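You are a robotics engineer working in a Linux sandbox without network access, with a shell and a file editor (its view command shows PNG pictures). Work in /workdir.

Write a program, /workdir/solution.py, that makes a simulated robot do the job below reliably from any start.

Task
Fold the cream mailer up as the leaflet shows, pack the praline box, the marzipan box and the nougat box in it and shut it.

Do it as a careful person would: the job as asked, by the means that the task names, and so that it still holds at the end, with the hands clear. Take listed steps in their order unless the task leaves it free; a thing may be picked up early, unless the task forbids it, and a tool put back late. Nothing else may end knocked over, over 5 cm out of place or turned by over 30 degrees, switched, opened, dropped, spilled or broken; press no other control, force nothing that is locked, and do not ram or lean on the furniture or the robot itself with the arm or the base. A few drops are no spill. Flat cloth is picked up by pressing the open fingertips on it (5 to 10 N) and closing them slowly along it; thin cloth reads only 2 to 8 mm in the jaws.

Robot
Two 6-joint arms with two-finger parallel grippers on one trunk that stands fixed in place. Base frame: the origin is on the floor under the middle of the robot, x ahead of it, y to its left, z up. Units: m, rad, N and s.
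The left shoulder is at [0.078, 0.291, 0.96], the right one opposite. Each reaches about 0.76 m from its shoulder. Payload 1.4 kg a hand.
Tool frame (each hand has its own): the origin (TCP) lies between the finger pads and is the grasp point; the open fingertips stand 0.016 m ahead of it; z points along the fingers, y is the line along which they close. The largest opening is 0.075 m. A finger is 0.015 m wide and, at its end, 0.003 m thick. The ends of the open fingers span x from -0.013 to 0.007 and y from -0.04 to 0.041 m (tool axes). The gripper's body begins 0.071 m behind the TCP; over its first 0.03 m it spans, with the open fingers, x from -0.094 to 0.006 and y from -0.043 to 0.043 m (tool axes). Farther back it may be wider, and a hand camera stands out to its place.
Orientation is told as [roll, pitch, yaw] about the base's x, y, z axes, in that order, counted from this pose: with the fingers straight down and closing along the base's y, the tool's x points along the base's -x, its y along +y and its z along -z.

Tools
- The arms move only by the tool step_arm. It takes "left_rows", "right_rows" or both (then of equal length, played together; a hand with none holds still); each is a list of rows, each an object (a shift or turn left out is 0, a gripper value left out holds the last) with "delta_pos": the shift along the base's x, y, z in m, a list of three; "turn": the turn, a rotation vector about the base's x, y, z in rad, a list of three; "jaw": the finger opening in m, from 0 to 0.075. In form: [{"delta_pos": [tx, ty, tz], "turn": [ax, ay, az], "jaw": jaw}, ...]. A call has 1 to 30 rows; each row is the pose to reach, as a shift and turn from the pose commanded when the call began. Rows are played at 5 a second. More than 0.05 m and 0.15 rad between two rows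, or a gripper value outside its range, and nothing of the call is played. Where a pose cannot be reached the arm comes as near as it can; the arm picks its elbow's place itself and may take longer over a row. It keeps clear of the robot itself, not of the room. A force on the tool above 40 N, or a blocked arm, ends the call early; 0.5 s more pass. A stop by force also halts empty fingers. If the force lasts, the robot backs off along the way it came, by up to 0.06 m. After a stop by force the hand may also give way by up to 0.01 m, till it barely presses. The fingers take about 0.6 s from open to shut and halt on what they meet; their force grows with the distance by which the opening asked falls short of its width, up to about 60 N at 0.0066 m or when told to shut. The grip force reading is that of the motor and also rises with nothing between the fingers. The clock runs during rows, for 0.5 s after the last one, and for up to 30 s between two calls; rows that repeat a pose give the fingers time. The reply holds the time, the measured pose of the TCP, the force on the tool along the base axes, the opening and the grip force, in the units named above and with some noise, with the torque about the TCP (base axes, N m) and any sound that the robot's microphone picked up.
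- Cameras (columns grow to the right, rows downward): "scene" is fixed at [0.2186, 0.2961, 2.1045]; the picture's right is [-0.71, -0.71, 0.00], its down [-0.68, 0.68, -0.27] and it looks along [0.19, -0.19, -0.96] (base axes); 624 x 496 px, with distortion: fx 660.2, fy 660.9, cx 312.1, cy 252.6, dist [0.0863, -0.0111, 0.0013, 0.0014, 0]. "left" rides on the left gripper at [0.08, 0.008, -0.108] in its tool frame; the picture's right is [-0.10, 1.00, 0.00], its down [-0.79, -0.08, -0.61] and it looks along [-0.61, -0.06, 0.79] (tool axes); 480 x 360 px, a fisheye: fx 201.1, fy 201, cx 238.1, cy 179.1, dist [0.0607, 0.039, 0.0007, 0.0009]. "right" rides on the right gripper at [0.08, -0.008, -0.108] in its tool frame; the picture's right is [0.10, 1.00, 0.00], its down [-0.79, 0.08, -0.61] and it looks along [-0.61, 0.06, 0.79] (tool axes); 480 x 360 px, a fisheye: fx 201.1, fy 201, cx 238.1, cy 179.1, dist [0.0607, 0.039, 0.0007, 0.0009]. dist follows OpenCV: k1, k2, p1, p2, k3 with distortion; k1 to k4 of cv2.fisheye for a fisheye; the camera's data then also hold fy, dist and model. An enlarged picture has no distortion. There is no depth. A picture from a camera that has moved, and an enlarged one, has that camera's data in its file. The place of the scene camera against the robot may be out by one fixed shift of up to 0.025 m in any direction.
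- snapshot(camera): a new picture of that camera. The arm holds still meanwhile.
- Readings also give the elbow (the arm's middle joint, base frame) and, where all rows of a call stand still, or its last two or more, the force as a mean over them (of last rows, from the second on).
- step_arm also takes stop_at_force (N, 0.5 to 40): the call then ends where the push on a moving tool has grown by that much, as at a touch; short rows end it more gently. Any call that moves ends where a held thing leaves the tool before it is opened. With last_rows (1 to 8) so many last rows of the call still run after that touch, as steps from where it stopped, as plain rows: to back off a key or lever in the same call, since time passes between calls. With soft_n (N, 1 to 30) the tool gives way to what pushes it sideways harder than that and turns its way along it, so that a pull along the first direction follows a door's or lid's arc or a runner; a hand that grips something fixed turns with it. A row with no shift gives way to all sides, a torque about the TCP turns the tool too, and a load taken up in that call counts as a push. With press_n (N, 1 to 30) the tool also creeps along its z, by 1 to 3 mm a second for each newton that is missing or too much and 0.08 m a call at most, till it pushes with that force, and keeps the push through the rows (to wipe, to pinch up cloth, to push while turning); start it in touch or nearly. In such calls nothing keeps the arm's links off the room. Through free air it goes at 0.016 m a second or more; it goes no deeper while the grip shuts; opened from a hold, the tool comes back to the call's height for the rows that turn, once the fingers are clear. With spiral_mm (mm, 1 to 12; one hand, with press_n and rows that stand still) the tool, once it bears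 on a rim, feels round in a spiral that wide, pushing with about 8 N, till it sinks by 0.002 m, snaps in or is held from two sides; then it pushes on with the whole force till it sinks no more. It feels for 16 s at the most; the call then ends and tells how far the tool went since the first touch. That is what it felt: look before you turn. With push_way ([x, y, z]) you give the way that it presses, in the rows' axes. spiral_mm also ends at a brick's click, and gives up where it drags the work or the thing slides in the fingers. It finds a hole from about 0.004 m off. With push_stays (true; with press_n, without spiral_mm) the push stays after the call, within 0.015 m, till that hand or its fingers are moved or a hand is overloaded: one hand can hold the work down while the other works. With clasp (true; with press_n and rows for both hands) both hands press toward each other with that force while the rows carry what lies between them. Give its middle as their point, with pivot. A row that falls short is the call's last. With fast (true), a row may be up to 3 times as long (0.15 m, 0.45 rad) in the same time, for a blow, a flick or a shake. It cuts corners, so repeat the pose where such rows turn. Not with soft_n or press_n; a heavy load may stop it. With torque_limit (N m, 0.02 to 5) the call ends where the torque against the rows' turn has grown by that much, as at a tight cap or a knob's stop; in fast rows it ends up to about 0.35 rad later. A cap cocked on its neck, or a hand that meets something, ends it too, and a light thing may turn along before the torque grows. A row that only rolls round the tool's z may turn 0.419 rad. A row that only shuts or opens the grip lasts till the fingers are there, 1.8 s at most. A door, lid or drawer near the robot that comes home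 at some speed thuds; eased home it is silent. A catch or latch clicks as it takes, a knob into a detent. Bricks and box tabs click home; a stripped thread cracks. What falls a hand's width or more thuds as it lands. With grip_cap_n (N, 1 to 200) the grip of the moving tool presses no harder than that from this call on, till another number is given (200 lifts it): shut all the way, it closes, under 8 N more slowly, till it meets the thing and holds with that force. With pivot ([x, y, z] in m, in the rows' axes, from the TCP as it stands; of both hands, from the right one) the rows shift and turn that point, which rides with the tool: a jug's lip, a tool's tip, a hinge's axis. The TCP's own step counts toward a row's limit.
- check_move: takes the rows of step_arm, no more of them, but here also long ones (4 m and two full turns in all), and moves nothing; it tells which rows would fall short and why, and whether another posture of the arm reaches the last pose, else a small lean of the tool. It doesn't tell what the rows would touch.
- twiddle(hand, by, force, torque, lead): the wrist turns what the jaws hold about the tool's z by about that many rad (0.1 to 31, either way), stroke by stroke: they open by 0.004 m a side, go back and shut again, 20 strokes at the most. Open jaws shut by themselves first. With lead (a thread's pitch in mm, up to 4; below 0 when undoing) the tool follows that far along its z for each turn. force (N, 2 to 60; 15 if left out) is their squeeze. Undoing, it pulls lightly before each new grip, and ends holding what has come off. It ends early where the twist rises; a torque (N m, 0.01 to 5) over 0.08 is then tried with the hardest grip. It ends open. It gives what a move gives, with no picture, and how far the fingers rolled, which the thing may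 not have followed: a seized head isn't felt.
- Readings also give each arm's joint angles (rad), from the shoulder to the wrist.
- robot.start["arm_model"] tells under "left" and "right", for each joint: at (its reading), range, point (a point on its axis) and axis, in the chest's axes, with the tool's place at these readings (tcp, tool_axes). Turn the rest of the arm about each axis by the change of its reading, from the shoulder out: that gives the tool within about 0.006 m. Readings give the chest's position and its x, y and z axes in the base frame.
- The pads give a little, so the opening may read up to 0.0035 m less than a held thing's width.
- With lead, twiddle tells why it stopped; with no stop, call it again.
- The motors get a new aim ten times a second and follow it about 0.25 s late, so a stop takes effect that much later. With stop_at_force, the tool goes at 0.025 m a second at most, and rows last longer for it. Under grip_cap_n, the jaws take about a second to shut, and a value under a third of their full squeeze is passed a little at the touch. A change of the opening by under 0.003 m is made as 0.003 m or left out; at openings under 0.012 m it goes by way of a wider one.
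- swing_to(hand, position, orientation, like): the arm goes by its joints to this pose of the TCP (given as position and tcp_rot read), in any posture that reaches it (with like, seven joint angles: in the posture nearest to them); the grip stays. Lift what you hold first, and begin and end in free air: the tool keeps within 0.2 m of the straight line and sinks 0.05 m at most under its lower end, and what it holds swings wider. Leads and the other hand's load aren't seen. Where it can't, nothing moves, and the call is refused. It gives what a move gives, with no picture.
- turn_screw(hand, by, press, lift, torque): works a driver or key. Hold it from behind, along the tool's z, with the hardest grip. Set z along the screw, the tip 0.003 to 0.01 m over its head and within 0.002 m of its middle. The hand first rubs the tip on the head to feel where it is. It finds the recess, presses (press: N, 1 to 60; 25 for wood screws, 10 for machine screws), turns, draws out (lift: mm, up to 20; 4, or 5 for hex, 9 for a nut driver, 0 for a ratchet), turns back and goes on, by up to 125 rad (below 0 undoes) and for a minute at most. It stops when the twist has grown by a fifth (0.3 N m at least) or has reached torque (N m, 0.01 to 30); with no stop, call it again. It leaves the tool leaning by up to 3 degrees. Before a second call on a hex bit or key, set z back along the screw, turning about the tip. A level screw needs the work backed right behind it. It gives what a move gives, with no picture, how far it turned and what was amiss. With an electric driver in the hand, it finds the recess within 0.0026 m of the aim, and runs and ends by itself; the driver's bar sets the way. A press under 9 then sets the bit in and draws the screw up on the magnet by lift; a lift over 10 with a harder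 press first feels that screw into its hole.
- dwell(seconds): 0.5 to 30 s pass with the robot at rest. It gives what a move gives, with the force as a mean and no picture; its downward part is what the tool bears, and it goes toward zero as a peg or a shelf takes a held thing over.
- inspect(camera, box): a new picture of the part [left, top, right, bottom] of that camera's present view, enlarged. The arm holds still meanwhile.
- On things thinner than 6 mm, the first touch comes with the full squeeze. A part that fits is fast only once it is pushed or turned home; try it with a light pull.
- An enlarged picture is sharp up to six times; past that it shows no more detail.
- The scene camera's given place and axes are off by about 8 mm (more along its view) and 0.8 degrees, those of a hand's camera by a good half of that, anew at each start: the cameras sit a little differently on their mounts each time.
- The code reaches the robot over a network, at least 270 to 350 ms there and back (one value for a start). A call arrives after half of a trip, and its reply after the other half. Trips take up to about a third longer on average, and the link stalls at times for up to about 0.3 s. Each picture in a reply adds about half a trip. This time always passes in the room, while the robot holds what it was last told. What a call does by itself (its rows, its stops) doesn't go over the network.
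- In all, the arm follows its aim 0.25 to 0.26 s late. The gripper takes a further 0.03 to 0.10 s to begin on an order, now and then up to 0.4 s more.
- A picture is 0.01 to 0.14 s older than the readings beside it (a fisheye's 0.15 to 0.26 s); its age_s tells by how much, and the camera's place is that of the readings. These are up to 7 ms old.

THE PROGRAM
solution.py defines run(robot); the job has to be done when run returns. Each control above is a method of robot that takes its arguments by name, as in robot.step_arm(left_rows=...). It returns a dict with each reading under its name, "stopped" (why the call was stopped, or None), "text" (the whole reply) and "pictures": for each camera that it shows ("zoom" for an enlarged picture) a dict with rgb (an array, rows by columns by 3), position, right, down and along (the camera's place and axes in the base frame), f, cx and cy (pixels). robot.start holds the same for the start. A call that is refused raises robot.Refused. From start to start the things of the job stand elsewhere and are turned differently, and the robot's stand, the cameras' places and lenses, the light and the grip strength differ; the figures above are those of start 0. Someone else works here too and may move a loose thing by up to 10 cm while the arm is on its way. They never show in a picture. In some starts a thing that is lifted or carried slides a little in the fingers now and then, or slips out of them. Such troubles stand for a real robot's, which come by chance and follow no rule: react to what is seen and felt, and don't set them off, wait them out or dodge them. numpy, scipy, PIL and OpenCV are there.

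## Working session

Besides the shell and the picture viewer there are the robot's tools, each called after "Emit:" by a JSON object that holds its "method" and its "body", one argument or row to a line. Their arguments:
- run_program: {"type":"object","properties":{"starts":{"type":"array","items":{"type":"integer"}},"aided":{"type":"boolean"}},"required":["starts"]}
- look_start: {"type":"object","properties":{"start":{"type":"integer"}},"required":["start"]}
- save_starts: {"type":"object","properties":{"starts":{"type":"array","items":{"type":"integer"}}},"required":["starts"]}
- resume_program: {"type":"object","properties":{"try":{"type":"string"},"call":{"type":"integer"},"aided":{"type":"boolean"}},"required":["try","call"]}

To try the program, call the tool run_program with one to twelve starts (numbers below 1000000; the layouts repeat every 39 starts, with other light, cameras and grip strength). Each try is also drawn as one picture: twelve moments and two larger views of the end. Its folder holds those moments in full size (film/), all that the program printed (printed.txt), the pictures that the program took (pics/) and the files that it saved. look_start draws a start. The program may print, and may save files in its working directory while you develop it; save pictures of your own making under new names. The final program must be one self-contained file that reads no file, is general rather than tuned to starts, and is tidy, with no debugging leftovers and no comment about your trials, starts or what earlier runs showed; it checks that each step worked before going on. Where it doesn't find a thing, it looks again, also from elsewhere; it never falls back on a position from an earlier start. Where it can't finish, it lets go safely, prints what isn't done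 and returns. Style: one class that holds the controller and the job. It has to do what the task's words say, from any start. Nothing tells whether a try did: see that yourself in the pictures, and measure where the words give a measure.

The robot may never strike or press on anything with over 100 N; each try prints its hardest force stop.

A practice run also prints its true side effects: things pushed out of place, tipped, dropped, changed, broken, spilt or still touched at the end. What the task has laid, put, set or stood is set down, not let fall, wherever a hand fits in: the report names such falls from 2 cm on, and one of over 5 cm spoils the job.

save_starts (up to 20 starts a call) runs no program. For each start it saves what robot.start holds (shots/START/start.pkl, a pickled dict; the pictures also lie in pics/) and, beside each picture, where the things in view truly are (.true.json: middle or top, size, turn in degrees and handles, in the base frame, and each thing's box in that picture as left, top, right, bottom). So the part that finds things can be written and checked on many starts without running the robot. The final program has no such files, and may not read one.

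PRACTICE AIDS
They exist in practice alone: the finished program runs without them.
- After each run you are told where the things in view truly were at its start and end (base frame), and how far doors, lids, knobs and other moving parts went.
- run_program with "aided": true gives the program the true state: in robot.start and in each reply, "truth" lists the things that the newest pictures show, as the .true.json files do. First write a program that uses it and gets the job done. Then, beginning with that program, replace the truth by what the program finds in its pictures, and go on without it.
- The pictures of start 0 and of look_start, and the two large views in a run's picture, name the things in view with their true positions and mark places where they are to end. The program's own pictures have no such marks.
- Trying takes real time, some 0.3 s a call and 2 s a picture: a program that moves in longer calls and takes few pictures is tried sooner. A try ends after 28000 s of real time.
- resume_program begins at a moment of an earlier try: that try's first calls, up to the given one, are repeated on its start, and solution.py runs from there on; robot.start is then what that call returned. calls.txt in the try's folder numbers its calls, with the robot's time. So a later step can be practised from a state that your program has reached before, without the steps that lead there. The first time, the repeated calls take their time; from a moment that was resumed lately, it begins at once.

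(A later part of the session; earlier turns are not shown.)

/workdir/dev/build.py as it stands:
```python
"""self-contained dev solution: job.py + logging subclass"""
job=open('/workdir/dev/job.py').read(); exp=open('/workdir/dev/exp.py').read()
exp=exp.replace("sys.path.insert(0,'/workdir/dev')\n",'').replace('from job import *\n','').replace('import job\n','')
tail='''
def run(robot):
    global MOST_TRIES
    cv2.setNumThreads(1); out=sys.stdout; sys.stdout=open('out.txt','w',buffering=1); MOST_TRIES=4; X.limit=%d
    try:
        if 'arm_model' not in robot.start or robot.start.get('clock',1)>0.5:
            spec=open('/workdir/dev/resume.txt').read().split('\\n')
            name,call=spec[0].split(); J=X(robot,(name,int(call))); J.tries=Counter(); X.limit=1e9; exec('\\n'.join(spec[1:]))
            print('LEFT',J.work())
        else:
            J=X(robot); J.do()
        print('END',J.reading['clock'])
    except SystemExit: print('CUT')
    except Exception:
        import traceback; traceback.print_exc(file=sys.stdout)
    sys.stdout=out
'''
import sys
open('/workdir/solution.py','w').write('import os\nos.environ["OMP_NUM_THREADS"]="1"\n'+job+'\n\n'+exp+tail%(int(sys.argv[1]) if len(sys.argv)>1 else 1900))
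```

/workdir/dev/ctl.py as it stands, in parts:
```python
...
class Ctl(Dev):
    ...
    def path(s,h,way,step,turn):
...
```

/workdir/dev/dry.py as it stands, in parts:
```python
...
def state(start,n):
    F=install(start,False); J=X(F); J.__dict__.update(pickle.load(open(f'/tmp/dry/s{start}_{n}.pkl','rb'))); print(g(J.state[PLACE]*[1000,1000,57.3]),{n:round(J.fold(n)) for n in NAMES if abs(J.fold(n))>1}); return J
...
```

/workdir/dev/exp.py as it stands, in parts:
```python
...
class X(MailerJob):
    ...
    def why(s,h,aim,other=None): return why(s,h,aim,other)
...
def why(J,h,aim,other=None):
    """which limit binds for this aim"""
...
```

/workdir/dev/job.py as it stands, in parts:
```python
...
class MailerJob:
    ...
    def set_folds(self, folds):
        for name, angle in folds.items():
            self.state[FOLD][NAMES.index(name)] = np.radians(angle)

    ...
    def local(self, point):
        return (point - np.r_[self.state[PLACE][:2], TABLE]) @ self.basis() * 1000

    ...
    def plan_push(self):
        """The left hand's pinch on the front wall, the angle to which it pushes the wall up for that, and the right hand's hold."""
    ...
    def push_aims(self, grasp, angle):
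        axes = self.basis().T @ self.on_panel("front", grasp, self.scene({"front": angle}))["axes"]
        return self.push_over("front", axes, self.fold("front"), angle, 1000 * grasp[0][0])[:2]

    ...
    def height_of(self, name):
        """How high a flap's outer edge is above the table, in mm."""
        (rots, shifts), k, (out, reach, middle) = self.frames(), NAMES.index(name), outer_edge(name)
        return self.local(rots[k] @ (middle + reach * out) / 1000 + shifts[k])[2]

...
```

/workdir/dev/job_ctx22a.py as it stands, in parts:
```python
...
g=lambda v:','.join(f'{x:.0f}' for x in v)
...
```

```bash
cd /workdir && export OMP_NUM_THREADS=1 && cat > /tmp/c4.py <<'EOF'
import sys; sys.path.insert(0,'/workdir/dev')
from dry import *
J=state(11,3)
for f in (25,17,15,13,11,9):
    J.set_folds({'front':f}); J.rests['front']=f
    try:
        grasp,angle,hold=J.plan_push()
        come,work=J.push_aims(grasp,angle)
        tips=[J.local(a['point']) for a in come+work[:2]]
        print(f,angle,grasp[1][:,2],g(J.local(hold['point'])),[g(t) for t in tips],why(J,'left',come[1]), 'edge h',round(J.height_of('front')))
    except Setback as e: print(f,e)
EOF
python3 /tmp/c4.py
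```

```text
420,200,-92 {'front': 38, 'back': 91, 'lid': -31, 'right back ear': -38, 'right wing': -2, 'left back ear': -38}
25 76 [0.4 0.9 0. ] 64,-12,4 ['-30,-120,42', '-30,-118,15', '-30,-108,15', '-30,-104,22'] joint2=12 table@6,-5,-1=22 floor@6,2,16=31 edge h 28
17 76 [0.4 0.9 0. ] 64,-12,4 ['-30,-123,34', '-30,-121,7', '-30,-110,7', '-30,-108,14'] joint2=11 table@6,-5,-1=14 floor@6,2,16=30 edge h 20
15 76 [0.4 0.9 0. ] 64,-12,4 ['-30,-124,32', '-30,-122,5', '-30,-111,5', '-30,-108,13'] joint2=11 table@6,-5,-1=12 floor@6,2,16=30 edge h 18
13 76 [0.4 0.9 0. ] 64,-12,4 ['-30,-124,29', '-30,-122,3', '-30,-111,3', '-30,-109,11'] table@6,-5,-1=10 joint2=11 floor@6,2,16=30 edge h 16
11 76 [0.4 0.9 0. ] 64,-12,4 ['-30,-125,27', '-30,-123,0', '-30,-112,0', '-30,-110,8'] table@6,-5,-1=8 joint2=11 floor@6,2,16=30 edge h 14
9 76 [0.4 0.9 0. ] 64,-12,4 ['-30,-125,25', '-30,-123,-2', '-30,-112,-2', '-30,-111,6'] table@6,-5,-1=6 joint2=10 floor@6,2,16=31 edge h 11
```

```bash
cd /workdir && cp dev/job.py dev/job_ctx22b.py && python3 dev/build.py && python3 -c "import ast;ast.parse(open('solution.py').read())" && echo ok
```

```text
ok
```

Emit:
{"method": "run_program", "body": {
  "starts": [17,18,20,21,22,23,25,26,27,29,30,31],
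  "aided": true
}}

```text
start 17: the program ran to its end; ended at 1402 s after 502 calls; force stops 0; side effects: none; picture: runs/071_start17/film.png
truly, at the start (base frame, m): cream mailer middle [0.322, 0.081, 0.722], turned -73.0 degrees; praline box middle [0.473, -0.335, 0.739], turned 91.0 degrees; cream mailer inside top [0.326, 0.082, 0.723], turned -73.0 degrees; marzipan box middle [0.472, -0.257, 0.738], turned 91.0 degrees; nougat box middle [0.472, -0.179, 0.738], turned 91.0 degrees; cream mailer front wall middle [0.24, 0.056, 0.722], turned to -0.0 degrees (shut 90.0, open 0.0); cream mailer right front ear middle [0.273, -0.048, 0.722], turned to -0.0 degrees (shut 90.0, open 0.0); cream mailer right inner wall middle [0.378, -0.1, 0.722], turned to 0.0 degrees (shut 90.0, open 0.0); cream mailer right outer wall middle [0.357, -0.034, 0.722], turned to -0.0 degrees (shut 90.0, open 0.0); treats board middle [0.472, -0.257, 0.725], turned 91.0 degrees; cream mailer right wall top middle [0.367, -0.067, 0.722], turned to 0.0 degrees (shut 90.0, open 0.0); cream mailer left front ear middle [0.21, 0.16, 0.722], turned to -0.0 degrees (shut 90.0, open 0.0); cream mailer back wall middle [0.404, 0.106, 0.722], turned to -0.0 degrees (shut 90.0, open 0.0); cream mailer left outer wall middle [0.287, 0.196, 0.722], turned to -0.0 degrees (shut 90.0, open 0.0); cream mailer right back ear middle [0.434, 0.002, 0.722], turned to -0.0 degrees (shut 90.0, open 0.0); cream mailer left wall top middle [0.276, 0.229, 0.722], turned to 0.0 degrees (shut 90.0, open 0.0)
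truly, at the end (base frame, m): cream mailer left wall top middle [0.404, 0.206, 0.785], turned to 81.2 degrees (shut 90.0, open 0.0); cream mailer right wall top middle [0.406, 0.036, 0.785], turned to 80.4 degrees (shut 90.0, open 0.0); cream mailer left lid wing middle [0.405, 0.198, 0.759], turned to 89.1 degrees (shut 90.0, open 0.0); cream mailer left outer wall middle [0.404, 0.209, 0.753], turned to 89.6 degrees (shut 90.0, open 0.0); cream mailer right lid wing middle [0.407, 0.043, 0.759], turned to 89.1 degrees (shut 90.0, open 0.0); cream mailer right outer wall middle [0.406, 0.032, 0.753], turned to 89.6 degrees (shut 90.0, open 0.0); cream mailer left inner wall middle [0.404, 0.202, 0.755], turned to 98.1 degrees (shut 90.0, open 0.0); cream mailer right inner wall middle [0.406, 0.039, 0.755], turned to 98.9 degrees (shut 90.0, open 0.0); cream mailer lid middle [0.405, 0.121, 0.782], turned to 91.3 degrees (shut 90.0, open 0.0); cream mailer front wall middle [0.35, 0.12, 0.753], turned to 89.2 degrees (shut 90.0, open 0.0); treats board middle [0.473, -0.257, 0.725], turned 91.0 degrees; mailer leaflet middle [0.695, 0.014, 0.853], turned -92.0 degrees
truly, parts that move: cream mailer front wall turns from 90 (shut) to 0 (open) degrees: -0 at the start, -0 to 111.7 on the way, 89.2 at the end; cream mailer right front ear turns from 90 (shut) to 0 (open) degrees: -0 at the start, -0 to 158.2 on the way, 89.5 at the end; cream mailer right inner wall turns from 90 (shut) to 0 (open) degrees: 0 at the start, 0 to 110.5 on the way, 98.9 at the end; cream mailer right outer wall turns from 90 (shut) to 0 (open) degrees: -0 at the start, -8.2 to 90.4 on the way, 89.6 at the end; cream mailer right wall top turns from 90 (shut) to 0 (open) degrees: 0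 at the start, 0 to 91.3 on the way, 80.4 at the end; cream mailer left front ear turns from 90 (shut) to 0 (open) degrees: -0 at the start, -0.5 to 157.6 on the way, 89.5 at the end; cream mailer back wall turns from 90 (shut) to 0 (open) degrees: -0 at the start, -0 to 150 on the way, 91.2 at the end; cream mailer left outer wall turns from 90 (shut) to 0 (open) degrees: -0 at the start, -0 to 90.4 on the way, 89.6 at the end

start 18: the program ran to its end; ended at 1104 s after 352 calls; force stops 2, the hardest at 43 N; side effects: none; picture: runs/071_start18/film.png
truly, at the start (base frame, m): cream mailer middle [0.487, 0.182, 0.721], turned -52.0 degrees; praline box middle [0.402, -0.323, 0.739], turned 59.0 degrees; cream mailer inside top [0.491, 0.185, 0.723], turned -52.0 degrees; marzipan box middle [0.442, -0.256, 0.738], turned 59.0 degrees; nougat box middle [0.482, -0.189, 0.738], turned 59.0 degrees; cream mailer front wall middle [0.42, 0.13, 0.721], turned to 0.0 degrees (shut 90.0, open 0.0); cream mailer left front ear middle [0.354, 0.216, 0.721], turned to -0.0 degrees (shut 90.0, open 0.0); cream mailer right front ear middle [0.488, 0.045, 0.721], turned to -0.0 degrees (shut 90.0, open 0.0); cream mailer left outer wall middle [0.413, 0.277, 0.721], turned to -0.0 degrees (shut 90.0, open 0.0); cream mailer left wall top middle [0.392, 0.304, 0.721], turned to 0.0 degrees (shut 90.0, open 0.0); treats board middle [0.442, -0.256, 0.725], turned 59.0 degrees; cream mailer right outer wall middle [0.561, 0.088, 0.721], turned to -0.0 degrees (shut 90.0, open 0.0); cream mailer left inner wall middle [0.371, 0.331, 0.721], turned to 0.0 degrees (shut 90.0, open 0.0); cream mailer right wall top middle [0.583, 0.061, 0.721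], turned to 0.0 degrees (shut 90.0, open 0.0); cream mailer back wall middle [0.555, 0.235, 0.721], turned to -0.0 degrees (shut 90.0, open 0.0); cream mailer left back ear middle [0.486, 0.32, 0.721], turned to 0.0 degrees (shut 90.0, open 0.0)
truly, at the end (base frame, m): cream mailer middle [0.403, 0.106, 0.721], turned -88.0 degrees; praline box middle [0.402, -0.323, 0.739], turned 59.0 degrees; cream mailer inside top [0.407, 0.106, 0.723], turned -88.0 degrees; marzipan box middle [0.442, -0.256, 0.738], turned 59.0 degrees; nougat box middle [0.482, -0.189, 0.738], turned 59.0 degrees; cream mailer right inner wall middle [0.406, 0.009, 0.785], turned to 63.4 degrees (shut 90.0, open 0.0); cream mailer right wall top middle [0.407, -0.021, 0.774], turned to 51.4 degrees (shut 90.0, open 0.0); cream mailer right front ear middle [0.358, 0.019, 0.759], turned to 88.3 degrees (shut 90.0, open 0.0); cream mailer right lid wing middle [0.485, 0.009, 0.832], turned to 9.1 degrees (shut 90.0, open 0.0); cream mailer right outer wall middle [0.407, -0.002, 0.746], turned to 50.7 degrees (shut 90.0, open 0.0); cream mailer right back ear middle [0.437, 0.021, 0.752], turned to 86.5 degrees (shut 90.0, open 0.0); cream mailer front wall middle [0.334, 0.104, 0.749], turned to 61.6 degrees (shut 90.0, open 0.0); cream mailer lid middle [0.485, 0.109, 0.83], turned to -29.4 degrees (shut 90.0, open 0.0); cream mailer left lid wing middle [0.482, 0.209, 0.83], turned to -1.0 degrees (shut 90.0, open 0.0); cream mailer left inner wall middle [0.399, 0.205, 0.789], turned to 74.6 degrees (shut 90.0, open 0.0); cream mailer left wall top middle [0.398, 0.234, 0.774], turned to 32.0 degrees (shut 90.0, open 0.0)
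truly, parts that move: cream mailer front wall turns from 90 (shut) to 0 (open) degrees: 0 at the start, 0 to 110.8 on the way, 61.6 at the end; cream mailer left front ear turns from 90 (shut) to 0 (open) degrees: -0 at the start, -0 to 160.5 on the way, 86.7 at the end; cream mailer right front ear turns from 90 (shut) to 0 (open) degrees: -0 at the start, -0 to 159.6 on the way, 88.3 at the end; cream mailer left outer wall turns from 90 (shut) to 0 (open) degrees: -0 at the start, -0 to 90.5 on the way, 51.6 at the end; cream mailer left wall top turns from 90 (shut) to 0 (open) degrees: 0 at the start, -3.5 to 61.5 on the way, 32 at the end; cream mailer right outer wall turns from 90 (shut) to 0 (open) degrees: -0 at the start, -0 to 90.4 on the way, 50.7 at the end; cream mailer left inner wall turns from 90 (shut) to 0 (open) degrees: 0 at the start, 0 to 127.6 on the way, 74.6 at the end; cream mailer right wall top turns from 90 (shut) to 0 (open) degrees: 0 at the start, 0 to 98 on the way, 51.4 at the end

start 20: the program ran to its end; ended at 1508 s after 522 calls; force stops 1, the hardest at 40 N; side effects: none; picture: runs/071_start20/film.png
truly, at the start (base frame, m): cream mailer middle [0.41, 0.233, 0.721], turned -14.0 degrees; praline box middle [0.478, -0.245, 0.739], turned 113.0 degrees; cream mailer inside top [0.411, 0.237, 0.723], turned -14.0 degrees; marzipan box middle [0.448, -0.173, 0.738], turned 113.0 degrees; nougat box middle [0.418, -0.101, 0.738], turned 113.0 degrees; cream mailer left front ear middle [0.283, 0.179, 0.721], turned to -0.0 degrees (shut 90.0, open 0.0); cream mailer left outer wall middle [0.293, 0.263, 0.721], turned to -0.0 degrees (shut 90.0, open 0.0); cream mailer front wall middle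 [0.388, 0.151, 0.721], turned to 0.0 degrees (shut 90.0, open 0.0); cream mailer left wall top middle [0.26, 0.272, 0.721], turned to -0.0 degrees (shut 90.0, open 0.0); cream mailer left inner wall middle [0.226, 0.28, 0.721], turned to -0.0 degrees (shut 90.0, open 0.0); cream mailer left back ear middle [0.325, 0.342, 0.721], turned to 0.0 degrees (shut 90.0, open 0.0); cream mailer back wall middle [0.431, 0.316, 0.721], turned to -0.0 degrees (shut 90.0, open 0.0); cream mailer right front ear middle [0.494, 0.125, 0.721], turned to -0.0 degrees (shut 90.0, open 0.0); cream mailer right outer wall middle [0.526, 0.203, 0.721], turned to -0.0 degrees (shut 90.0, open 0.0); cream mailer left lid wing middle [0.355, 0.422, 0.721], turned to 0.0 degrees (shut 90.0, open 0.0); cream mailer right back ear middle [0.536, 0.288, 0.721], turned to 0.0 degrees (shut 90.0, open 0.0)
truly, at the end (base frame, m): cream mailer middle [0.393, 0.115, 0.721], turned -86.0 degrees; praline box middle [0.396, 0.163, 0.732], turned 89.0 degrees; cream mailer inside top [0.397, 0.115, 0.723], turned -86.0 degrees; marzipan box middle [0.397, 0.121, 0.731], turned 93.0 degrees; nougat box middle [0.403, 0.067, 0.731], turned 89.0 degrees; cream mailer left lid wing middle [0.47, 0.221, 0.828], turned to -1.0 degrees (shut 90.0, open 0.0); cream mailer right wall top middle [0.4, 0.03, 0.785], turned to 81.0 degrees (shut 90.0, open 0.0); cream mailer left wall top middle [0.387, 0.2, 0.785], turned to 82.8 degrees (shut 90.0, open 0.0); cream mailer right lid wing middle [0.502, 0.039, 0.816], turned to -72.8 degrees (shut 90.0, open 0.0); cream mailer tuck flap middle [0.521, 0.125, 0.895], turned to -0.3 degrees (shut 90.0, open 0.0); cream mailer right outer wall middle [0.4, 0.027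, 0.753], turned to 89.6 degrees (shut 90.0, open 0.0); cream mailer right inner wall middle [0.399, 0.034, 0.755], turned to 98.3 degrees (shut 90.0, open 0.0); cream mailer left outer wall middle [0.387, 0.203, 0.753], turned to 89.6 degrees (shut 90.0, open 0.0); cream mailer left inner wall middle [0.387, 0.196, 0.754], turned to 96.5 degrees (shut 90.0, open 0.0); cream mailer lid middle [0.477, 0.121, 0.828], turned to -32.8 degrees (shut 90.0, open 0.0); cream mailer front wall middle [0.339, 0.111, 0.753], turned to 89.4 degrees (shut 90.0, open 0.0)
truly, parts that move: cream mailer left front ear turns from 90 (shut) to 0 (open) degrees: -0 at the start, -0.6 to 159 on the way, 89.5 at the end; cream mailer left outer wall turns from 90 (shut) to 0 (open) degrees: -0 at the start, -0 to 90.4 on the way, 89.6 at the end; cream mailer front wall turns from 90 (shut) to 0 (open) degrees: 0 at the start, 0 to 111.8 on the way, 89.4 at the end; cream mailer left wall top turns from 90 (shut) to 0 (open) degrees: -0 at the start, -0.1 to 98.3 on the way, 82.8 at the end; cream mailer left inner wall turns from 90 (shut) to 0 (open) degrees: -0 at the start, -0 to 102.5 on the way, 96.5 at the end; cream mailer left back ear turns from 90 (shut) to 0 (open) degrees: 0 at the start, -71.4 to 155 on the way, 89.5 at the end; cream mailer back wall turns from 90 (shut) to 0 (open) degrees: -0 at the start, -0 to 158.9 on the way, 89.4 at the end; cream mailer right front ear turns from 90 (shut) to 0 (open) degrees: -0 at the start, -0 to 155.5 on the way, 89.5 at the end

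start 21: the program ran to its end; ended at 1207 s after 383 calls; force stops 0; side effects: none; picture: runs/071_start21/film.png
truly, at the start (base frame, m): cream mailer middle [0.377, 0.048, 0.721], turned -16.0 degrees; praline box middle [0.557, -0.315, 0.739], turned 121.0 degrees; cream mailer inside top [0.378, 0.052, 0.723], turned -16.0 degrees; marzipan box middle [0.518, -0.248, 0.738], turned 121.0 degrees; nougat box middle [0.478, -0.18, 0.738], turned 121.0 degrees; cream mailer left outer wall middle [0.261, 0.081, 0.721], turned to -0.0 degrees (shut 90.0, open 0.0); cream mailer left front ear middle [0.249, -0.003, 0.721], turned to -0.0 degrees (shut 90.0, open 0.0); cream mailer left wall top middle [0.228, 0.09, 0.721], turned to -0.0 degrees (shut 90.0, open 0.0); cream mailer left inner wall middle [0.195, 0.099, 0.721], turned to -0.0 degrees (shut 90.0, open 0.0); cream mailer left back ear middle [0.295, 0.158, 0.721], turned to 0.0 degrees (shut 90.0, open 0.0); cream mailer front wall middle [0.354, -0.034, 0.721], turned to 0.0 degrees (shut 90.0, open 0.0); cream mailer back wall middle [0.4, 0.13, 0.721], turned to -0.0 degrees (shut 90.0, open 0.0); cream mailer left lid wing middle [0.326, 0.238, 0.721], turned to 0.0 degrees (shut 90.0, open 0.0); treats board middle [0.518, -0.248, 0.725], turned 121.0 degrees; cream mailer right front ear middle [0.459, -0.063, 0.721], turned to -0.0 degrees (shut 90.0, open 0.0); cream mailer lid middle [0.423, 0.211, 0.721], turned to -0.0 degrees (shut 90.0, open 0.0)
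truly, at the end (base frame, m): cream mailer middle [0.401, 0.109, 0.721], turned -89.0 degrees; praline box middle [0.557, -0.315, 0.739], turned 121.0 degrees; cream mailer inside top [0.405, 0.109, 0.723], turned -89.0 degrees; marzipan box middle [0.518, -0.248, 0.738], turned 121.0 degrees; nougat box middle [0.478, -0.18, 0.738], turned 121.0 degrees; cream mailer right inner wall middle [0.403, 0.013, 0.785], turned to 63.5 degrees (shut 90.0, open 0.0); cream mailer right wall top middle [0.404, -0.018, 0.774], turned to 51.1 degrees (shut 90.0, open 0.0); cream mailer right front ear middle [0.356, 0.022, 0.759], turned to 87.8 degrees (shut 90.0, open 0.0); cream mailer right lid wing middle [0.471, 0.01, 0.836], turned to 6.9 degrees (shut 90.0, open 0.0); cream mailer right outer wall middle [0.403, 0.001, 0.746], turned to 51.2 degrees (shut 90.0, open 0.0); cream mailer right back ear middle [0.436, 0.024, 0.754], turned to 87.5 degrees (shut 90.0, open 0.0); cream mailer front wall middle [0.333, 0.108, 0.749], turned to 62.2 degrees (shut 90.0, open 0.0); cream mailer lid middle [0.472, 0.11, 0.836], turned to -6.9 degrees (shut 90.0, open 0.0); cream mailer tuck flap middle [0.489, 0.111, 0.914], turned to -1.0 degrees (shut 90.0, open 0.0); cream mailer left lid wing middle [0.47, 0.21, 0.836], turned to 0.1 degrees (shut 90.0, open 0.0); cream mailer left inner wall middle [0.4, 0.209, 0.789], turned to 72.4 degrees (shut 90.0, open 0.0)
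truly, parts that move: cream mailer left outer wall turns from 90 (shut) to 0 (open) degrees: -0 at the start, -0 to 90.4 on the way, 51.7 at the end; cream mailer left front ear turns from 90 (shut) to 0 (open) degrees: -0 at the start, -0 to 156.8 on the way, 86.6 at the end; cream mailer left wall top turns from 90 (shut) to 0 (open) degrees: -0 at the start, -0 to 61.3 on the way, 33.6 at the end; cream mailer left inner wall turns from 90 (shut) to 0 (open) degrees: -0 at the start, -0 to 120.8 on the way, 72.4 at the end; cream mailer left back ear turns from 90 (shut) to 0 (open) degrees: 0 at the start, -71.4 to 151.1 on the way, 82.4 at the end; cream mailer front wall turns from 90 (shut) to 0 (open) degrees: 0 at the start, 0 to 111.7 on the way, 62.2 at the end; cream mailer back wall turns from 90 (shut) to 0 (open) degrees: -0 at the start, -0 to 158.9 on the way, 84.9 at the end; cream mailer left lid wing turns from 90 (shut) to 0 (open) degrees: 0 at the start, 0 to 0.1 on the way, 0.1 at the end

start 22: the program ran to its end; ended at 403 s after 213 calls; force stops 0; side effects: none; picture: runs/071_start22/film.png
truly, at the start (base frame, m): cream mailer middle [0.361, 0.277, 0.721], turned -42.0 degrees; praline box middle [0.431, -0.029, 0.739], turned -90.0 degrees; cream mailer inside top [0.364, 0.28, 0.723], turned -42.0 degrees; marzipan box middle [0.43, -0.107, 0.738], turned -90.0 degrees; nougat box middle [0.43, -0.185, 0.738], turned -90.0 degrees; cream mailer front wall middle [0.304, 0.214, 0.721], turned to 0.0 degrees (shut 90.0, open 0.0); cream mailer left front ear middle [0.224, 0.287, 0.721], turned to -0.0 degrees (shut 90.0, open 0.0); cream mailer left outer wall middle [0.272, 0.357, 0.721], turned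 to -0.0 degrees (shut 90.0, open 0.0); cream mailer left wall top middle [0.246, 0.381, 0.721], turned to 0.0 degrees (shut 90.0, open 0.0); cream mailer right front ear middle [0.386, 0.142, 0.721], turned to -0.0 degrees (shut 90.0, open 0.0); cream mailer back wall middle [0.418, 0.341, 0.721], turned to -0.0 degrees (shut 90.0, open 0.0); cream mailer right outer wall middle [0.451, 0.197, 0.721], turned to -0.0 degrees (shut 90.0, open 0.0); cream mailer left back ear middle [0.336, 0.412, 0.721], turned to 0.0 degrees (shut 90.0, open 0.0); cream mailer left inner wall middle [0.22, 0.403, 0.721], turned to 0.0 degrees (shut 90.0, open 0.0); cream mailer right wall top middle [0.477, 0.174, 0.721], turned to 0.0 degrees (shut 90.0, open 0.0); cream mailer right back ear middle [0.498, 0.267, 0.721], turned to 0.0 degrees (shut 90.0, open 0.0)
truly, at the end (base frame, m): cream mailer middle [0.361, 0.277, 0.721], turned -42.0 degrees; praline box middle [0.431, -0.029, 0.739], turned -90.0 degrees; cream mailer inside top [0.364, 0.28, 0.723], turned -42.0 degrees; marzipan box middle [0.43, -0.107, 0.738], turned -90.0 degrees; nougat box middle [0.43, -0.185, 0.738], turned -90.0 degrees; cream mailer left inner wall middle [0.22, 0.403, 0.721], turned to 0.0 degrees (shut 90.0, open 0.0); cream mailer left wall top middle [0.246, 0.381, 0.721], turned to 0.0 degrees (shut 90.0, open 0.0); cream mailer left back ear middle [0.336, 0.412, 0.721], turned to 0.0 degrees (shut 90.0, open 0.0); cream mailer left lid wing middle [0.4, 0.47, 0.721], turned to 0.0 degrees (shut 90.0, open 0.0); cream mailer left outer wall middle [0.272, 0.357, 0.721], turned to -0.0 degrees (shut 90.0, open 0.0); cream mailer left front ear middle [0.224, 0.287, 0.721], turned to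 -0.0 degrees (shut 90.0, open 0.0); cream mailer back wall middle [0.418, 0.341, 0.721], turned to -0.0 degrees (shut 90.0, open 0.0); cream mailer lid middle [0.474, 0.403, 0.721], turned to -0.0 degrees (shut 90.0, open 0.0); cream mailer tuck flap middle [0.528, 0.463, 0.721], turned to -0.0 degrees (shut 90.0, open 0.0); treats board middle [0.43, -0.107, 0.725], turned -90.0 degrees; cream mailer front wall middle [0.304, 0.214, 0.721], turned to 0.0 degrees (shut 90.0, open 0.0)
truly, parts that move: cream mailer front wall turns from 90 (shut) to 0 (open) degrees: 0 at the start, 0 to 0 on the way, 0 at the end; cream mailer left front ear turns from 90 (shut) to 0 (open) degrees: -0 at the start, -0 to -0 on the way, -0 at the end; cream mailer left outer wall turns from 90 (shut) to 0 (open) degrees: -0 at the start, -0 to -0 on the way, -0 at the end; cream mailer left wall top turns from 90 (shut) to 0 (open) degrees: 0 at the start, 0 to 0 on the way, 0 at the end; cream mailer right front ear turns from 90 (shut) to 0 (open) degrees: -0 at the start, -0 to -0 on the way, -0 at the end; cream mailer back wall turns from 90 (shut) to 0 (open) degrees: -0 at the start, -0 to -0 on the way, -0 at the end; cream mailer right outer wall turns from 90 (shut) to 0 (open) degrees: -0 at the start, -0 to -0 on the way, -0 at the end; cream mailer left back ear turns from 90 (shut) to 0 (open) degrees: 0 at the start, 0 to 0 on the way, 0 at the end

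start 23: the program ran to its end; ended at 1401 s after 499 calls; force stops 0; side effects: none; picture: runs/071_start23/film.png
truly, at the start (base frame, m): cream mailer middle [0.426, 0.114, 0.721], turned -80.0 degrees; praline box middle [0.375, -0.204, 0.739], turned -20.0 degrees; cream mailer inside top [0.43, 0.114, 0.723], turned -80.0 degrees; marzipan box middle [0.448, -0.231, 0.738], turned -20.0 degrees; nougat box middle [0.521, -0.258, 0.738], turned -20.0 degrees; cream mailer front wall middle [0.342, 0.099, 0.721], turned to 0.0 degrees (shut 90.0, open 0.0); cream mailer left front ear middle [0.325, 0.207, 0.721], turned to -0.0 degrees (shut 90.0, open 0.0); treats board middle [0.448, -0.231, 0.725], turned -20.0 degrees; cream mailer right front ear middle [0.361, -0.008, 0.721], turned to -0.0 degrees (shut 90.0, open 0.0); cream mailer left outer wall middle [0.406, 0.232, 0.721], turned to -0.0 degrees (shut 90.0, open 0.0); cream mailer right inner wall middle [0.458, -0.073, 0.721], turned to 0.0 degrees (shut 90.0, open 0.0); cream mailer right outer wall middle [0.446, -0.005, 0.721], turned to -0.0 degrees (shut 90.0, open 0.0); cream mailer left wall top middle [0.401, 0.266, 0.721], turned to 0.0 degrees (shut 90.0, open 0.0); cream mailer right wall top middle [0.452, -0.039, 0.721], turned to 0.0 degrees (shut 90.0, open 0.0); cream mailer back wall middle [0.511, 0.128, 0.721], turned to -0.0 degrees (shut 90.0, open 0.0); cream mailer left inner wall middle [0.395, 0.3, 0.721], turned to 0.0 degrees (shut 90.0, open 0.0)
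truly, at the end (base frame, m): cream mailer left wall top middle [0.398, 0.214, 0.785], turned to 81.1 degrees (shut 90.0, open 0.0); cream mailer right wall top middle [0.395, 0.043, 0.785], turned to 87.5 degrees (shut 90.0, open 0.0); cream mailer left lid wing middle [0.399, 0.206, 0.759], turned to 89.1 degrees (shut 90.0, open 0.0); cream mailer left outer wall middle [0.398, 0.217, 0.753], turned to 89.6 degrees (shut 90.0, open 0.0); cream mailer left inner wall middle [0.398, 0.21, 0.755], turned to 98.2 degrees (shut 90.0, open 0.0); cream mailer right lid wing middle [0.396, 0.051, 0.759], turned to 89.1 degrees (shut 90.0, open 0.0); cream mailer right outer wall middle [0.395, 0.04, 0.753], turned to 89.6 degrees (shut 90.0, open 0.0); cream mailer right inner wall middle [0.395, 0.047, 0.754], turned to 91.8 degrees (shut 90.0, open 0.0); cream mailer lid middle [0.397, 0.128, 0.782], turned to 91.3 degrees (shut 90.0, open 0.0); cream mailer front wall middle [0.342, 0.129, 0.753], turned to 89.2 degrees (shut 90.0, open 0.0); cream mailer tuck flap middle [0.345, 0.129, 0.752], turned to 88.3 degrees (shut 90.0, open 0.0); cream mailer back wall middle [0.45, 0.127, 0.753], turned to 91.2 degrees (shut 90.0, open 0.0); treats board middle [0.448, -0.231, 0.725], turned -20.0 degrees
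truly, parts that move: cream mailer front wall turns from 90 (shut) to 0 (open) degrees: 0 at the start, 0 to 110.4 on the way, 89.2 at the end; cream mailer left front ear turns from 90 (shut) to 0 (open) degrees: -0 at the start, -0 to 157.3 on the way, 89.5 at the end; cream mailer right front ear turns from 90 (shut) to 0 (open) degrees: -0 at the start, -0 to 153.9 on the way, 89.5 at the end; cream mailer left outer wall turns from 90 (shut) to 0 (open) degrees: -0 at the start, -0 to 90.4 on the way, 89.6 at the end; cream mailer right inner wall turns from 90 (shut) to 0 (open) degrees: 0 at the start, 0 to 111 on the way, 91.8 at the end; cream mailer right outer wall turns from 90 (shut) to 0 (open) degrees: -0 at the start, -0 to 90.4 on the way, 89.6 at the end; cream mailer left wall top turns from 90 (shut) to 0 (open) degrees: 0 at the start, -0.1 to 98.2 on the way, 81.1 at the end; cream mailer right wall top turns from 90 (shut) to 0 (open) degrees: 0 at the start, 0 to 97.9 on the way, 87.5 at the end

start 25: the program ran to its end; ended at 1497 s after 514 calls; force stops 0; side effects: none; picture: runs/071_start25/film.png
truly, at the start (base frame, m): cream mailer middle [0.428, 0.168, 0.721], turned -36.0 degrees; praline box middle [0.427, -0.179, 0.739], turned -62.0 degrees; cream mailer inside top [0.43, 0.171, 0.723], turned -36.0 degrees; marzipan box middle [0.463, -0.248, 0.738], turned -62.0 degrees; nougat box middle [0.499, -0.317, 0.738], turned -62.0 degrees; cream mailer left front ear middle [0.29, 0.164, 0.721], turned to -0.0 degrees (shut 90.0, open 0.0); cream mailer front wall middle [0.378, 0.099, 0.721], turned to 0.0 degrees (shut 90.0, open 0.0); cream mailer left outer wall middle [0.331, 0.239, 0.721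], turned to -0.0 degrees (shut 90.0, open 0.0); cream mailer left wall top middle [0.303, 0.259, 0.721], turned to 0.0 degrees (shut 90.0, open 0.0); cream mailer left inner wall middle [0.275, 0.28, 0.721], turned to 0.0 degrees (shut 90.0, open 0.0); cream mailer left back ear middle [0.389, 0.3, 0.721], turned to 0.0 degrees (shut 90.0, open 0.0); cream mailer right front ear middle [0.466, 0.036, 0.721], turned to -0.0 degrees (shut 90.0, open 0.0); cream mailer back wall middle [0.478, 0.237, 0.721], turned to -0.0 degrees (shut 90.0, open 0.0); cream mailer right outer wall middle [0.525, 0.098, 0.721], turned to -0.0 degrees (shut 90.0, open 0.0); cream mailer right wall top middle [0.553, 0.077, 0.721], turned to 0.0 degrees (shut 90.0, open 0.0); cream mailer right back ear middle [0.565, 0.172, 0.721], turned to 0.0 degrees (shut 90.0, open 0.0)
truly, at the end (base frame, m): cream mailer right wall top middle [0.379, 0.004, 0.785], turned to 81.6 degrees (shut 90.0, open 0.0); cream mailer left wall top middle [0.38, 0.174, 0.785], turned to 82.4 degrees (shut 90.0, open 0.0); cream mailer right lid wing middle [0.38, 0.013, 0.759], turned to 92.0 degrees (shut 90.0, open 0.0); cream mailer right outer wall middle [0.379, 0.0, 0.753], turned to 89.6 degrees (shut 90.0, open 0.0); cream mailer left outer wall middle [0.38, 0.177, 0.753], turned to 89.6 degrees (shut 90.0, open 0.0); cream mailer left lid wing middle [0.381, 0.163, 0.759], turned to 97.4 degrees (shut 90.0, open 0.0); cream mailer right inner wall middle [0.379, 0.007, 0.755], turned to 97.7 degrees (shut 90.0, open 0.0); cream mailer left inner wall middle [0.38, 0.17, 0.754], turned to 96.9 degrees (shut 90.0, open 0.0); cream mailer lid middle [0.38, 0.089, 0.782], turned to 91.3 degrees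 (shut 90.0, open 0.0); cream mailer front wall middle [0.325, 0.089, 0.753], turned to 89.2 degrees (shut 90.0, open 0.0); treats board middle [0.463, -0.248, 0.725], turned -62.0 degrees
truly, parts that move: cream mailer left front ear turns from 90 (shut) to 0 (open) degrees: -0 at the start, -0 to 155.8 on the way, 89.5 at the end; cream mailer front wall turns from 90 (shut) to 0 (open) degrees: 0 at the start, 0 to 111.3 on the way, 89.2 at the end; cream mailer left outer wall turns from 90 (shut) to 0 (open) degrees: -0 at the start, -0 to 90.4 on the way, 89.6 at the end; cream mailer left wall top turns from 90 (shut) to 0 (open) degrees: 0 at the start, -0.2 to 98.2 on the way, 82.4 at the end; cream mailer left inner wall turns from 90 (shut) to 0 (open) degrees: 0 at the start, 0 to 106 on the way, 96.9 at the end; cream mailer left back ear turns from 90 (shut) to 0 (open) degrees: 0 at the start, -69.2 to 157.3 on the way, 89.5 at the end; cream mailer right front ear turns from 90 (shut) to 0 (open) degrees: -0 at the start, -0 to 156.2 on the way, 89.5 at the end; cream mailer back wall turns from 90 (shut) to 0 (open) degrees: -0 at the start, -0 to 158.2 on the way, 91.2 at the end

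start 26: the program ran to its end; ended at 1622 s after 552 calls; force stops 0; side effects: none; picture: runs/071_start26/film.png
truly, at the start (base frame, m): cream mailer middle [0.32, 0.248, 0.721], turned -82.0 degrees; praline box middle [0.485, -0.244, 0.739], turned -169.0 degrees; cream mailer inside top [0.324, 0.248, 0.723], turned -82.0 degrees; marzipan box middle [0.408, -0.258, 0.738], turned -169.0 degrees; nougat box middle [0.331, -0.272, 0.738], turned -169.0 degrees; cream mailer right outer wall middle [0.336, 0.129, 0.721], turned to -0.0 degrees (shut 90.0, open 0.0); cream mailer right back ear middle [0.418, 0.152, 0.721], turned to 0.0 degrees (shut 90.0, open 0.0); cream mailer right wall top middle [0.341, 0.095, 0.721], turned to 0.0 degrees (shut 90.0, open 0.0); cream mailer back wall middle [0.405, 0.26, 0.721], turned to -0.0 degrees (shut 90.0, open 0.0); cream mailer right inner wall middle [0.346, 0.061, 0.721], turned to 0.0 degrees (shut 90.0, open 0.0); cream mailer right front ear middle [0.251, 0.129, 0.721], turned to -0.0 degrees (shut 90.0, open 0.0); cream mailer front wall middle [0.235, 0.236, 0.721], turned to 0.0 degrees (shut 90.0, open 0.0); cream mailer right lid wing middle [0.502, 0.172, 0.721], turned to 0.0 degrees (shut 90.0, open 0.0); cream mailer lid middle [0.488, 0.271, 0.721], turned to -0.0 degrees (shut 90.0, open 0.0); cream mailer left back ear middle [0.388, 0.367, 0.721], turned to 0.0 degrees (shut 90.0, open 0.0); cream mailer left outer wall middle [0.303, 0.367, 0.721], turned to -0.0 degrees (shut 90.0, open 0.0)
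truly, at the end (base frame, m): cream mailer right wall top middle [0.383, 0.056, 0.785], turned to 83.0 degrees (shut 90.0, open 0.0); cream mailer left wall top middle [0.383, 0.226, 0.785], turned to 81.3 degrees (shut 90.0, open 0.0); cream mailer right lid wing middle [0.385, 0.064, 0.759], turned to 89.5 degrees (shut 90.0, open 0.0); cream mailer right outer wall middle [0.383, 0.052, 0.753], turned to 89.6 degrees (shut 90.0, open 0.0); cream mailer left lid wing middle [0.384, 0.218, 0.759], turned to 89.7 degrees (shut 90.0, open 0.0); cream mailer right inner wall middle [0.383, 0.06, 0.754], turned to 96.3 degrees (shut 90.0, open 0.0); cream mailer left outer wall middle [0.383, 0.23, 0.753], turned to 89.6 degrees (shut 90.0, open 0.0); cream mailer left inner wall middle [0.383, 0.222, 0.755], turned to 98.0 degrees (shut 90.0, open 0.0); cream mailer lid middle [0.383, 0.141, 0.782], turned to 91.3 degrees (shut 90.0, open 0.0); cream mailer front wall middle [0.329, 0.141, 0.753], turned to 89.2 degrees (shut 90.0, open 0.0); cream mailer back wall middle [0.436, 0.141, 0.753], turned to 91.2 degrees (shut 90.0, open 0.0); treats board middle [0.408, -0.258, 0.725], turned -169.0 degrees; mailer leaflet middle [0.712, 0.14, 0.853], turned -90.0 degrees
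truly, parts that move: cream mailer right outer wall turns from 90 (shut) to 0 (open) degrees: -0 at the start, -0 to 90.4 on the way, 89.6 at the end; cream mailer right back ear turns from 90 (shut) to 0 (open) degrees: 0 at the start, -61.7 to 163.9 on the way, 89.5 at the end; cream mailer right wall top turns from 90 (shut) to 0 (open) degrees: 0 at the start, 0 to 98.2 on the way, 83 at the end; cream mailer back wall turns from 90 (shut) to 0 (open) degrees: -0 at the start, -0 to 155.9 on the way, 91.2 at the end; cream mailer right inner wall turns from 90 (shut) to 0 (open) degrees: 0 at the start, 0 to 104.4 on the way, 96.3 at the end; cream mailer right front ear turns from 90 (shut) to 0 (open) degrees: -0 at the start, -0 to 156.2 on the way, 89.5 at the end; cream mailer front wall turns from 90 (shut) to 0 (open) degrees: 0 at the start, 0 to 111 on the way, 89.2 at the end; cream mailer right lid wing turns from 90 (shut) to 0 (open) degrees: 0 at the start, -18.5 to 162 on the way, 89.5 at the end

start 27: the program ran to its end; ended at 1390 s after 487 calls; force stops 0; side effects: none; picture: runs/071_start27/film.png
truly, at the start (base frame, m): cream mailer middle [0.398, 0.166, 0.721], turned -59.0 degrees; praline box middle [0.391, -0.161, 0.739], turned -6.0 degrees; cream mailer inside top [0.401, 0.168, 0.723], turned -59.0 degrees; marzipan box middle [0.468, -0.169, 0.738], turned -6.0 degrees; nougat box middle [0.546, -0.178, 0.738], turned -6.0 degrees; cream mailer front wall middle [0.325, 0.122, 0.721], turned to 0.0 degrees (shut 90.0, open 0.0); cream mailer left front ear middle [0.269, 0.215, 0.721], turned to -0.0 degrees (shut 90.0, open 0.0); cream mailer back wall middle [0.471, 0.211, 0.721], turned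 to -0.0 degrees (shut 90.0, open 0.0); cream mailer right front ear middle [0.382, 0.029, 0.721], turned to -0.0 degrees (shut 90.0, open 0.0); cream mailer left outer wall middle [0.335, 0.269, 0.721], turned to -0.0 degrees (shut 90.0, open 0.0); cream mailer right outer wall middle [0.46, 0.063, 0.721], turned to -0.0 degrees (shut 90.0, open 0.0); cream mailer left wall top middle [0.317, 0.298, 0.721], turned to 0.0 degrees (shut 90.0, open 0.0); cream mailer left back ear middle [0.413, 0.303, 0.721], turned to 0.0 degrees (shut 90.0, open 0.0); cream mailer right wall top middle [0.478, 0.034, 0.721], turned to 0.0 degrees (shut 90.0, open 0.0); cream mailer right back ear middle [0.526, 0.117, 0.721], turned to 0.0 degrees (shut 90.0, open 0.0); cream mailer left inner wall middle [0.299, 0.328, 0.721], turned to 0.0 degrees (shut 90.0, open 0.0)
truly, at the end (base frame, m): cream mailer left wall top middle [0.38, 0.186, 0.785], turned to 82.7 degrees (shut 90.0, open 0.0); cream mailer right wall top middle [0.383, 0.016, 0.785], turned to 82.0 degrees (shut 90.0, open 0.0); cream mailer left lid wing middle [0.381, 0.177, 0.759], turned to 91.9 degrees (shut 90.0, open 0.0); cream mailer left outer wall middle [0.38, 0.189, 0.753], turned to 89.6 degrees (shut 90.0, open 0.0); cream mailer left inner wall middle [0.38, 0.182, 0.754], turned to 96.6 degrees (shut 90.0, open 0.0); cream mailer right outer wall middle [0.383, 0.012, 0.753], turned to 89.6 degrees (shut 90.0, open 0.0); cream mailer right lid wing middle [0.384, 0.026, 0.759], turned to 95.3 degrees (shut 90.0, open 0.0); cream mailer right inner wall middle [0.383, 0.019, 0.754], turned to 97.3 degrees (shut 90.0, open 0.0); cream mailer lid middle [0.382, 0.101, 0.782], turned to 91.4 degrees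 (shut 90.0, open 0.0); cream mailer front wall middle [0.327, 0.1, 0.753], turned to 89.3 degrees (shut 90.0, open 0.0); cream mailer tuck flap middle [0.33, 0.1, 0.752], turned to 88.2 degrees (shut 90.0, open 0.0); cream mailer back wall middle [0.435, 0.102, 0.753], turned to 91.1 degrees (shut 90.0, open 0.0); treats board middle [0.469, -0.169, 0.725], turned -6.0 degrees
truly, parts that move: cream mailer front wall turns from 90 (shut) to 0 (open) degrees: 0 at the start, 0 to 109.6 on the way, 89.3 at the end; cream mailer left front ear turns from 90 (shut) to 0 (open) degrees: -0 at the start, -0 to 158.4 on the way, 89.5 at the end; cream mailer back wall turns from 90 (shut) to 0 (open) degrees: -0 at the start, -0 to 159.3 on the way, 91.1 at the end; cream mailer right front ear turns from 90 (shut) to 0 (open) degrees: -0 at the start, -0 to 158 on the way, 89.5 at the end; cream mailer left outer wall turns from 90 (shut) to 0 (open) degrees: -0 at the start, -0 to 90.4 on the way, 89.6 at the end; cream mailer right outer wall turns from 90 (shut) to 0 (open) degrees: -0 at the start, -0 to 90.4 on the way, 89.6 at the end; cream mailer left wall top turns from 90 (shut) to 0 (open) degrees: 0 at the start, -0.1 to 98.2 on the way, 82.7 at the end; cream mailer left back ear turns from 90 (shut) to 0 (open) degrees: 0 at the start, -72.5 to 159 on the way, 89.5 at the end

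start 29: the program ran to its end; ended at 1389 s after 481 calls; force stops 0; side effects: none; picture: runs/071_start29/film.png
truly, at the start (base frame, m): cream mailer middle [0.382, 0.129, 0.721], turned -100.0 degrees; praline box middle [0.639, -0.15, 0.739], turned 164.0 degrees; cream mailer inside top [0.386, 0.129, 0.723], turned -100.0 degrees; marzipan box middle [0.564, -0.129, 0.738], turned 164.0 degrees; nougat box middle [0.489, -0.107, 0.738], turned 164.0 degrees; cream mailer front wall middle [0.298, 0.144, 0.721], turned to 0.0 degrees (shut 90.0, open 0.0); cream mailer right inner wall middle [0.349, -0.057, 0.721], turned to 0.0 degrees (shut 90.0, open 0.0); cream mailer right front ear middle [0.28, 0.037, 0.721], turned to -0.0 degrees (shut 90.0, open 0.0); cream mailer right wall top middle [0.355, -0.023, 0.721], turned to 0.0 degrees (shut 90.0, open 0.0); cream mailer left front ear middle [0.318, 0.251, 0.721], turned to -0.0 degrees (shut 90.0, open 0.0); cream mailer right outer wall middle [0.361, 0.011, 0.721], turned to -0.0 degrees (shut 90.0, open 0.0); cream mailer left outer wall middle [0.403, 0.248, 0.721], turned to -0.0 degrees (shut 90.0, open 0.0); cream mailer back wall middle [0.466, 0.114, 0.721], turned to -0.0 degrees (shut 90.0, open 0.0); cream mailer left wall top middle [0.409, 0.282, 0.721], turned to 0.0 degrees (shut 90.0, open 0.0); cream mailer right back ear middle [0.446, 0.008, 0.721], turned to 0.0 degrees (shut 90.0, open 0.0); treats board middle [0.564, -0.129, 0.725], turned 164.0 degrees
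truly, at the end (base frame, m): cream mailer middle [0.394, 0.107, 0.721], turned -90.0 degrees; cream mailer left wall top middle [0.394, 0.192, 0.785], turned to 81.7 degrees (shut 90.0, open 0.0); cream mailer right wall top middle [0.394, 0.022, 0.785], turned to 81.7 degrees (shut 90.0, open 0.0); cream mailer left lid wing middle [0.395, 0.182, 0.759], turned to 93.9 degrees (shut 90.0, open 0.0); cream mailer left outer wall middle [0.394, 0.195, 0.753], turned to 89.6 degrees (shut 90.0, open 0.0); cream mailer right lid wing middle [0.396, 0.03, 0.759], turned to 90.0 degrees (shut 90.0, open 0.0); cream mailer left inner wall middle [0.394, 0.188, 0.755], turned to 97.6 degrees (shut 90.0, open 0.0); cream mailer right outer wall middle [0.394, 0.018, 0.753], turned to 89.6 degrees (shut 90.0, open 0.0); cream mailer right inner wall middle [0.394, 0.025, 0.755], turned to 97.6 degrees (shut 90.0, open 0.0); cream mailer lid middle [0.394, 0.107, 0.782], turned to 91.4 degrees (shut 90.0, open 0.0); cream mailer front wall middle [0.34, 0.107, 0.753], turned to 89.2 degrees (shut 90.0, open 0.0); cream mailer tuck flap middle [0.343, 0.107, 0.752], turned to 88.2 degrees (shut 90.0, open 0.0); cream mailer back wall middle [0.447, 0.107, 0.753], turned to 91.2 degrees (shut 90.0, open 0.0); treats board middle [0.564, -0.129, 0.725], turned 164.0 degrees
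truly, parts that move: cream mailer front wall turns from 90 (shut) to 0 (open) degrees: 0 at the start, 0 to 111 on the way, 89.2 at the end; cream mailer right inner wall turns from 90 (shut) to 0 (open) degrees: 0 at the start, 0 to 108.6 on the way, 97.6 at the end; cream mailer right front ear turns from 90 (shut) to 0 (open) degrees: -0 at the start, -0 to 157.2 on the way, 89.5 at the end; cream mailer right wall top turns from 90 (shut) to 0 (open) degrees: 0 at the start, 0 to 98.2 on the way, 81.7 at the end; cream mailer left front ear turns from 90 (shut) to 0 (open) degrees: -0 at the start, -0 to 159.6 on the way, 89.5 at the end; cream mailer right outer wall turns from 90 (shut) to 0 (open) degrees: -0 at the start, -0 to 90.4 on the way, 89.6 at the end; cream mailer left outer wall turns from 90 (shut) to 0 (open) degrees: -0 at the start, -0 to 90.4 on the way, 89.6 at the end; cream mailer back wall turns from 90 (shut) to 0 (open) degrees: -0 at the start, -0 to 156.4 on the way, 91.2 at the end

start 30: the program ran to its end; ended at 1589 s after 534 calls; force stops 0; side effects: none; picture: runs/071_start30/film.png
truly, at the start (base frame, m): cream mailer middle [0.438, 0.148, 0.721], turned -67.0 degrees; praline box middle [0.423, -0.17, 0.739], turned -9.0 degrees; cream mailer inside top [0.442, 0.149, 0.723], turned -67.0 degrees; marzipan box middle [0.5, -0.182, 0.738], turned -9.0 degrees; nougat box middle [0.577, -0.193, 0.738], turned -9.0 degrees; cream mailer front wall middle [0.359, 0.115, 0.721], turned to 0.0 degrees (shut 90.0, open 0.0); cream mailer left front ear middle [0.319, 0.216, 0.721], turned to -0.0 degrees (shut 90.0, open 0.0); cream mailer right front ear middle [0.402, 0.015, 0.721], turned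 to -0.0 degrees (shut 90.0, open 0.0); cream mailer left outer wall middle [0.392, 0.258, 0.721], turned to -0.0 degrees (shut 90.0, open 0.0); cream mailer right outer wall middle [0.484, 0.037, 0.721], turned to -0.0 degrees (shut 90.0, open 0.0); cream mailer back wall middle [0.517, 0.18, 0.721], turned to -0.0 degrees (shut 90.0, open 0.0); cream mailer left wall top middle [0.379, 0.29, 0.721], turned to 0.0 degrees (shut 90.0, open 0.0); cream mailer left back ear middle [0.474, 0.28, 0.721], turned to 0.0 degrees (shut 90.0, open 0.0); cream mailer right wall top middle [0.498, 0.005, 0.721], turned to 0.0 degrees (shut 90.0, open 0.0); cream mailer left inner wall middle [0.365, 0.322, 0.721], turned to 0.0 degrees (shut 90.0, open 0.0); cream mailer right back ear middle [0.558, 0.08, 0.721], turned to 0.0 degrees (shut 90.0, open 0.0)
truly, at the end (base frame, m): cream mailer left wall top middle [0.388, 0.177, 0.785], turned to 81.0 degrees (shut 90.0, open 0.0); cream mailer right wall top middle [0.387, 0.006, 0.784], turned to 93.7 degrees (shut 90.0, open 0.0); cream mailer left lid wing middle [0.389, 0.168, 0.759], turned to 90.9 degrees (shut 90.0, open 0.0); cream mailer left outer wall middle [0.388, 0.18, 0.753], turned to 89.6 degrees (shut 90.0, open 0.0); cream mailer right lid wing middle [0.389, 0.016, 0.759], turned to 92.5 degrees (shut 90.0, open 0.0); cream mailer right outer wall middle [0.387, 0.003, 0.753], turned to 89.6 degrees (shut 90.0, open 0.0); cream mailer left inner wall middle [0.388, 0.173, 0.755], turned to 98.2 degrees (shut 90.0, open 0.0); cream mailer right inner wall middle [0.387, 0.01, 0.753], turned to 85.6 degrees (shut 90.0, open 0.0); cream mailer lid middle [0.388, 0.092, 0.782], turned to 91.3 degrees (shut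 90.0, open 0.0); cream mailer front wall middle [0.333, 0.092, 0.753], turned to 89.2 degrees (shut 90.0, open 0.0); cream mailer back wall middle [0.441, 0.091, 0.753], turned to 91.2 degrees (shut 90.0, open 0.0); treats board middle [0.5, -0.182, 0.725], turned -9.0 degrees
truly, parts that move: cream mailer front wall turns from 90 (shut) to 0 (open) degrees: 0 at the start, 0 to 108.8 on the way, 89.2 at the end; cream mailer left front ear turns from 90 (shut) to 0 (open) degrees: -0 at the start, -0 to 160 on the way, 89.5 at the end; cream mailer right front ear turns from 90 (shut) to 0 (open) degrees: -0 at the start, -0 to 157.5 on the way, 89.5 at the end; cream mailer left outer wall turns from 90 (shut) to 0 (open) degrees: -0 at the start, -0 to 90.4 on the way, 89.6 at the end; cream mailer right outer wall turns from 90 (shut) to 0 (open) degrees: -0 at the start, -0 to 90.4 on the way, 89.6 at the end; cream mailer back wall turns from 90 (shut) to 0 (open) degrees: -0 at the start, -0 to 159.2 on the way, 91.2 at the end; cream mailer left wall top turns from 90 (shut) to 0 (open) degrees: 0 at the start, -0.1 to 98.2 on the way, 81 at the end; cream mailer left back ear turns from 90 (shut) to 0 (open) degrees: 0 at the start, -72.2 to 157.2 on the way, 89.5 at the end

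start 31: the program ran to its end; ended at 489 s after 228 calls; force stops 0; side effects: none; picture: runs/071_start31/film.png
truly, at the start (base frame, m): cream mailer middle [0.488, 0.106, 0.721], turned -31.0 degrees; praline box middle [0.533, -0.251, 0.739], turned 130.0 degrees; cream mailer inside top [0.49, 0.109, 0.723], turned -31.0 degrees; marzipan box middle [0.483, -0.191, 0.738], turned 130.0 degrees; nougat box middle [0.433, -0.131, 0.738], turned 130.0 degrees; cream mailer left outer wall middle [0.385, 0.167, 0.721], turned to -0.0 degrees (shut 90.0, open 0.0); cream mailer left wall top middle [0.355, 0.185, 0.721], turned to 0.0 degrees (shut 90.0, open 0.0); cream mailer left front ear middle [0.351, 0.089, 0.721], turned to -0.0 degrees (shut 90.0, open 0.0); cream mailer left inner wall middle [0.325, 0.203, 0.721], turned to 0.0 degrees (shut 90.0, open 0.0); cream mailer left back ear middle [0.437, 0.234, 0.721], turned to 0.0 degrees (shut 90.0, open 0.0); cream mailer front wall middle [0.444, 0.033, 0.721], turned to 0.0 degrees (shut 90.0, open 0.0); cream mailer back wall middle [0.532, 0.18, 0.721], turned to -0.0 degrees (shut 90.0, open 0.0); cream mailer left lid wing middle [0.488, 0.303, 0.721], turned to 0.0 degrees (shut 90.0, open 0.0); cream mailer lid middle [0.574, 0.252, 0.721], turned to -0.0 degrees (shut 90.0, open 0.0); cream mailer right front ear middle [0.538, -0.022, 0.721], turned to -0.0 degrees (shut 90.0, open 0.0); cream mailer right outer wall middle [0.591, 0.045, 0.721], turned to -0.0 degrees (shut 90.0, open 0.0)
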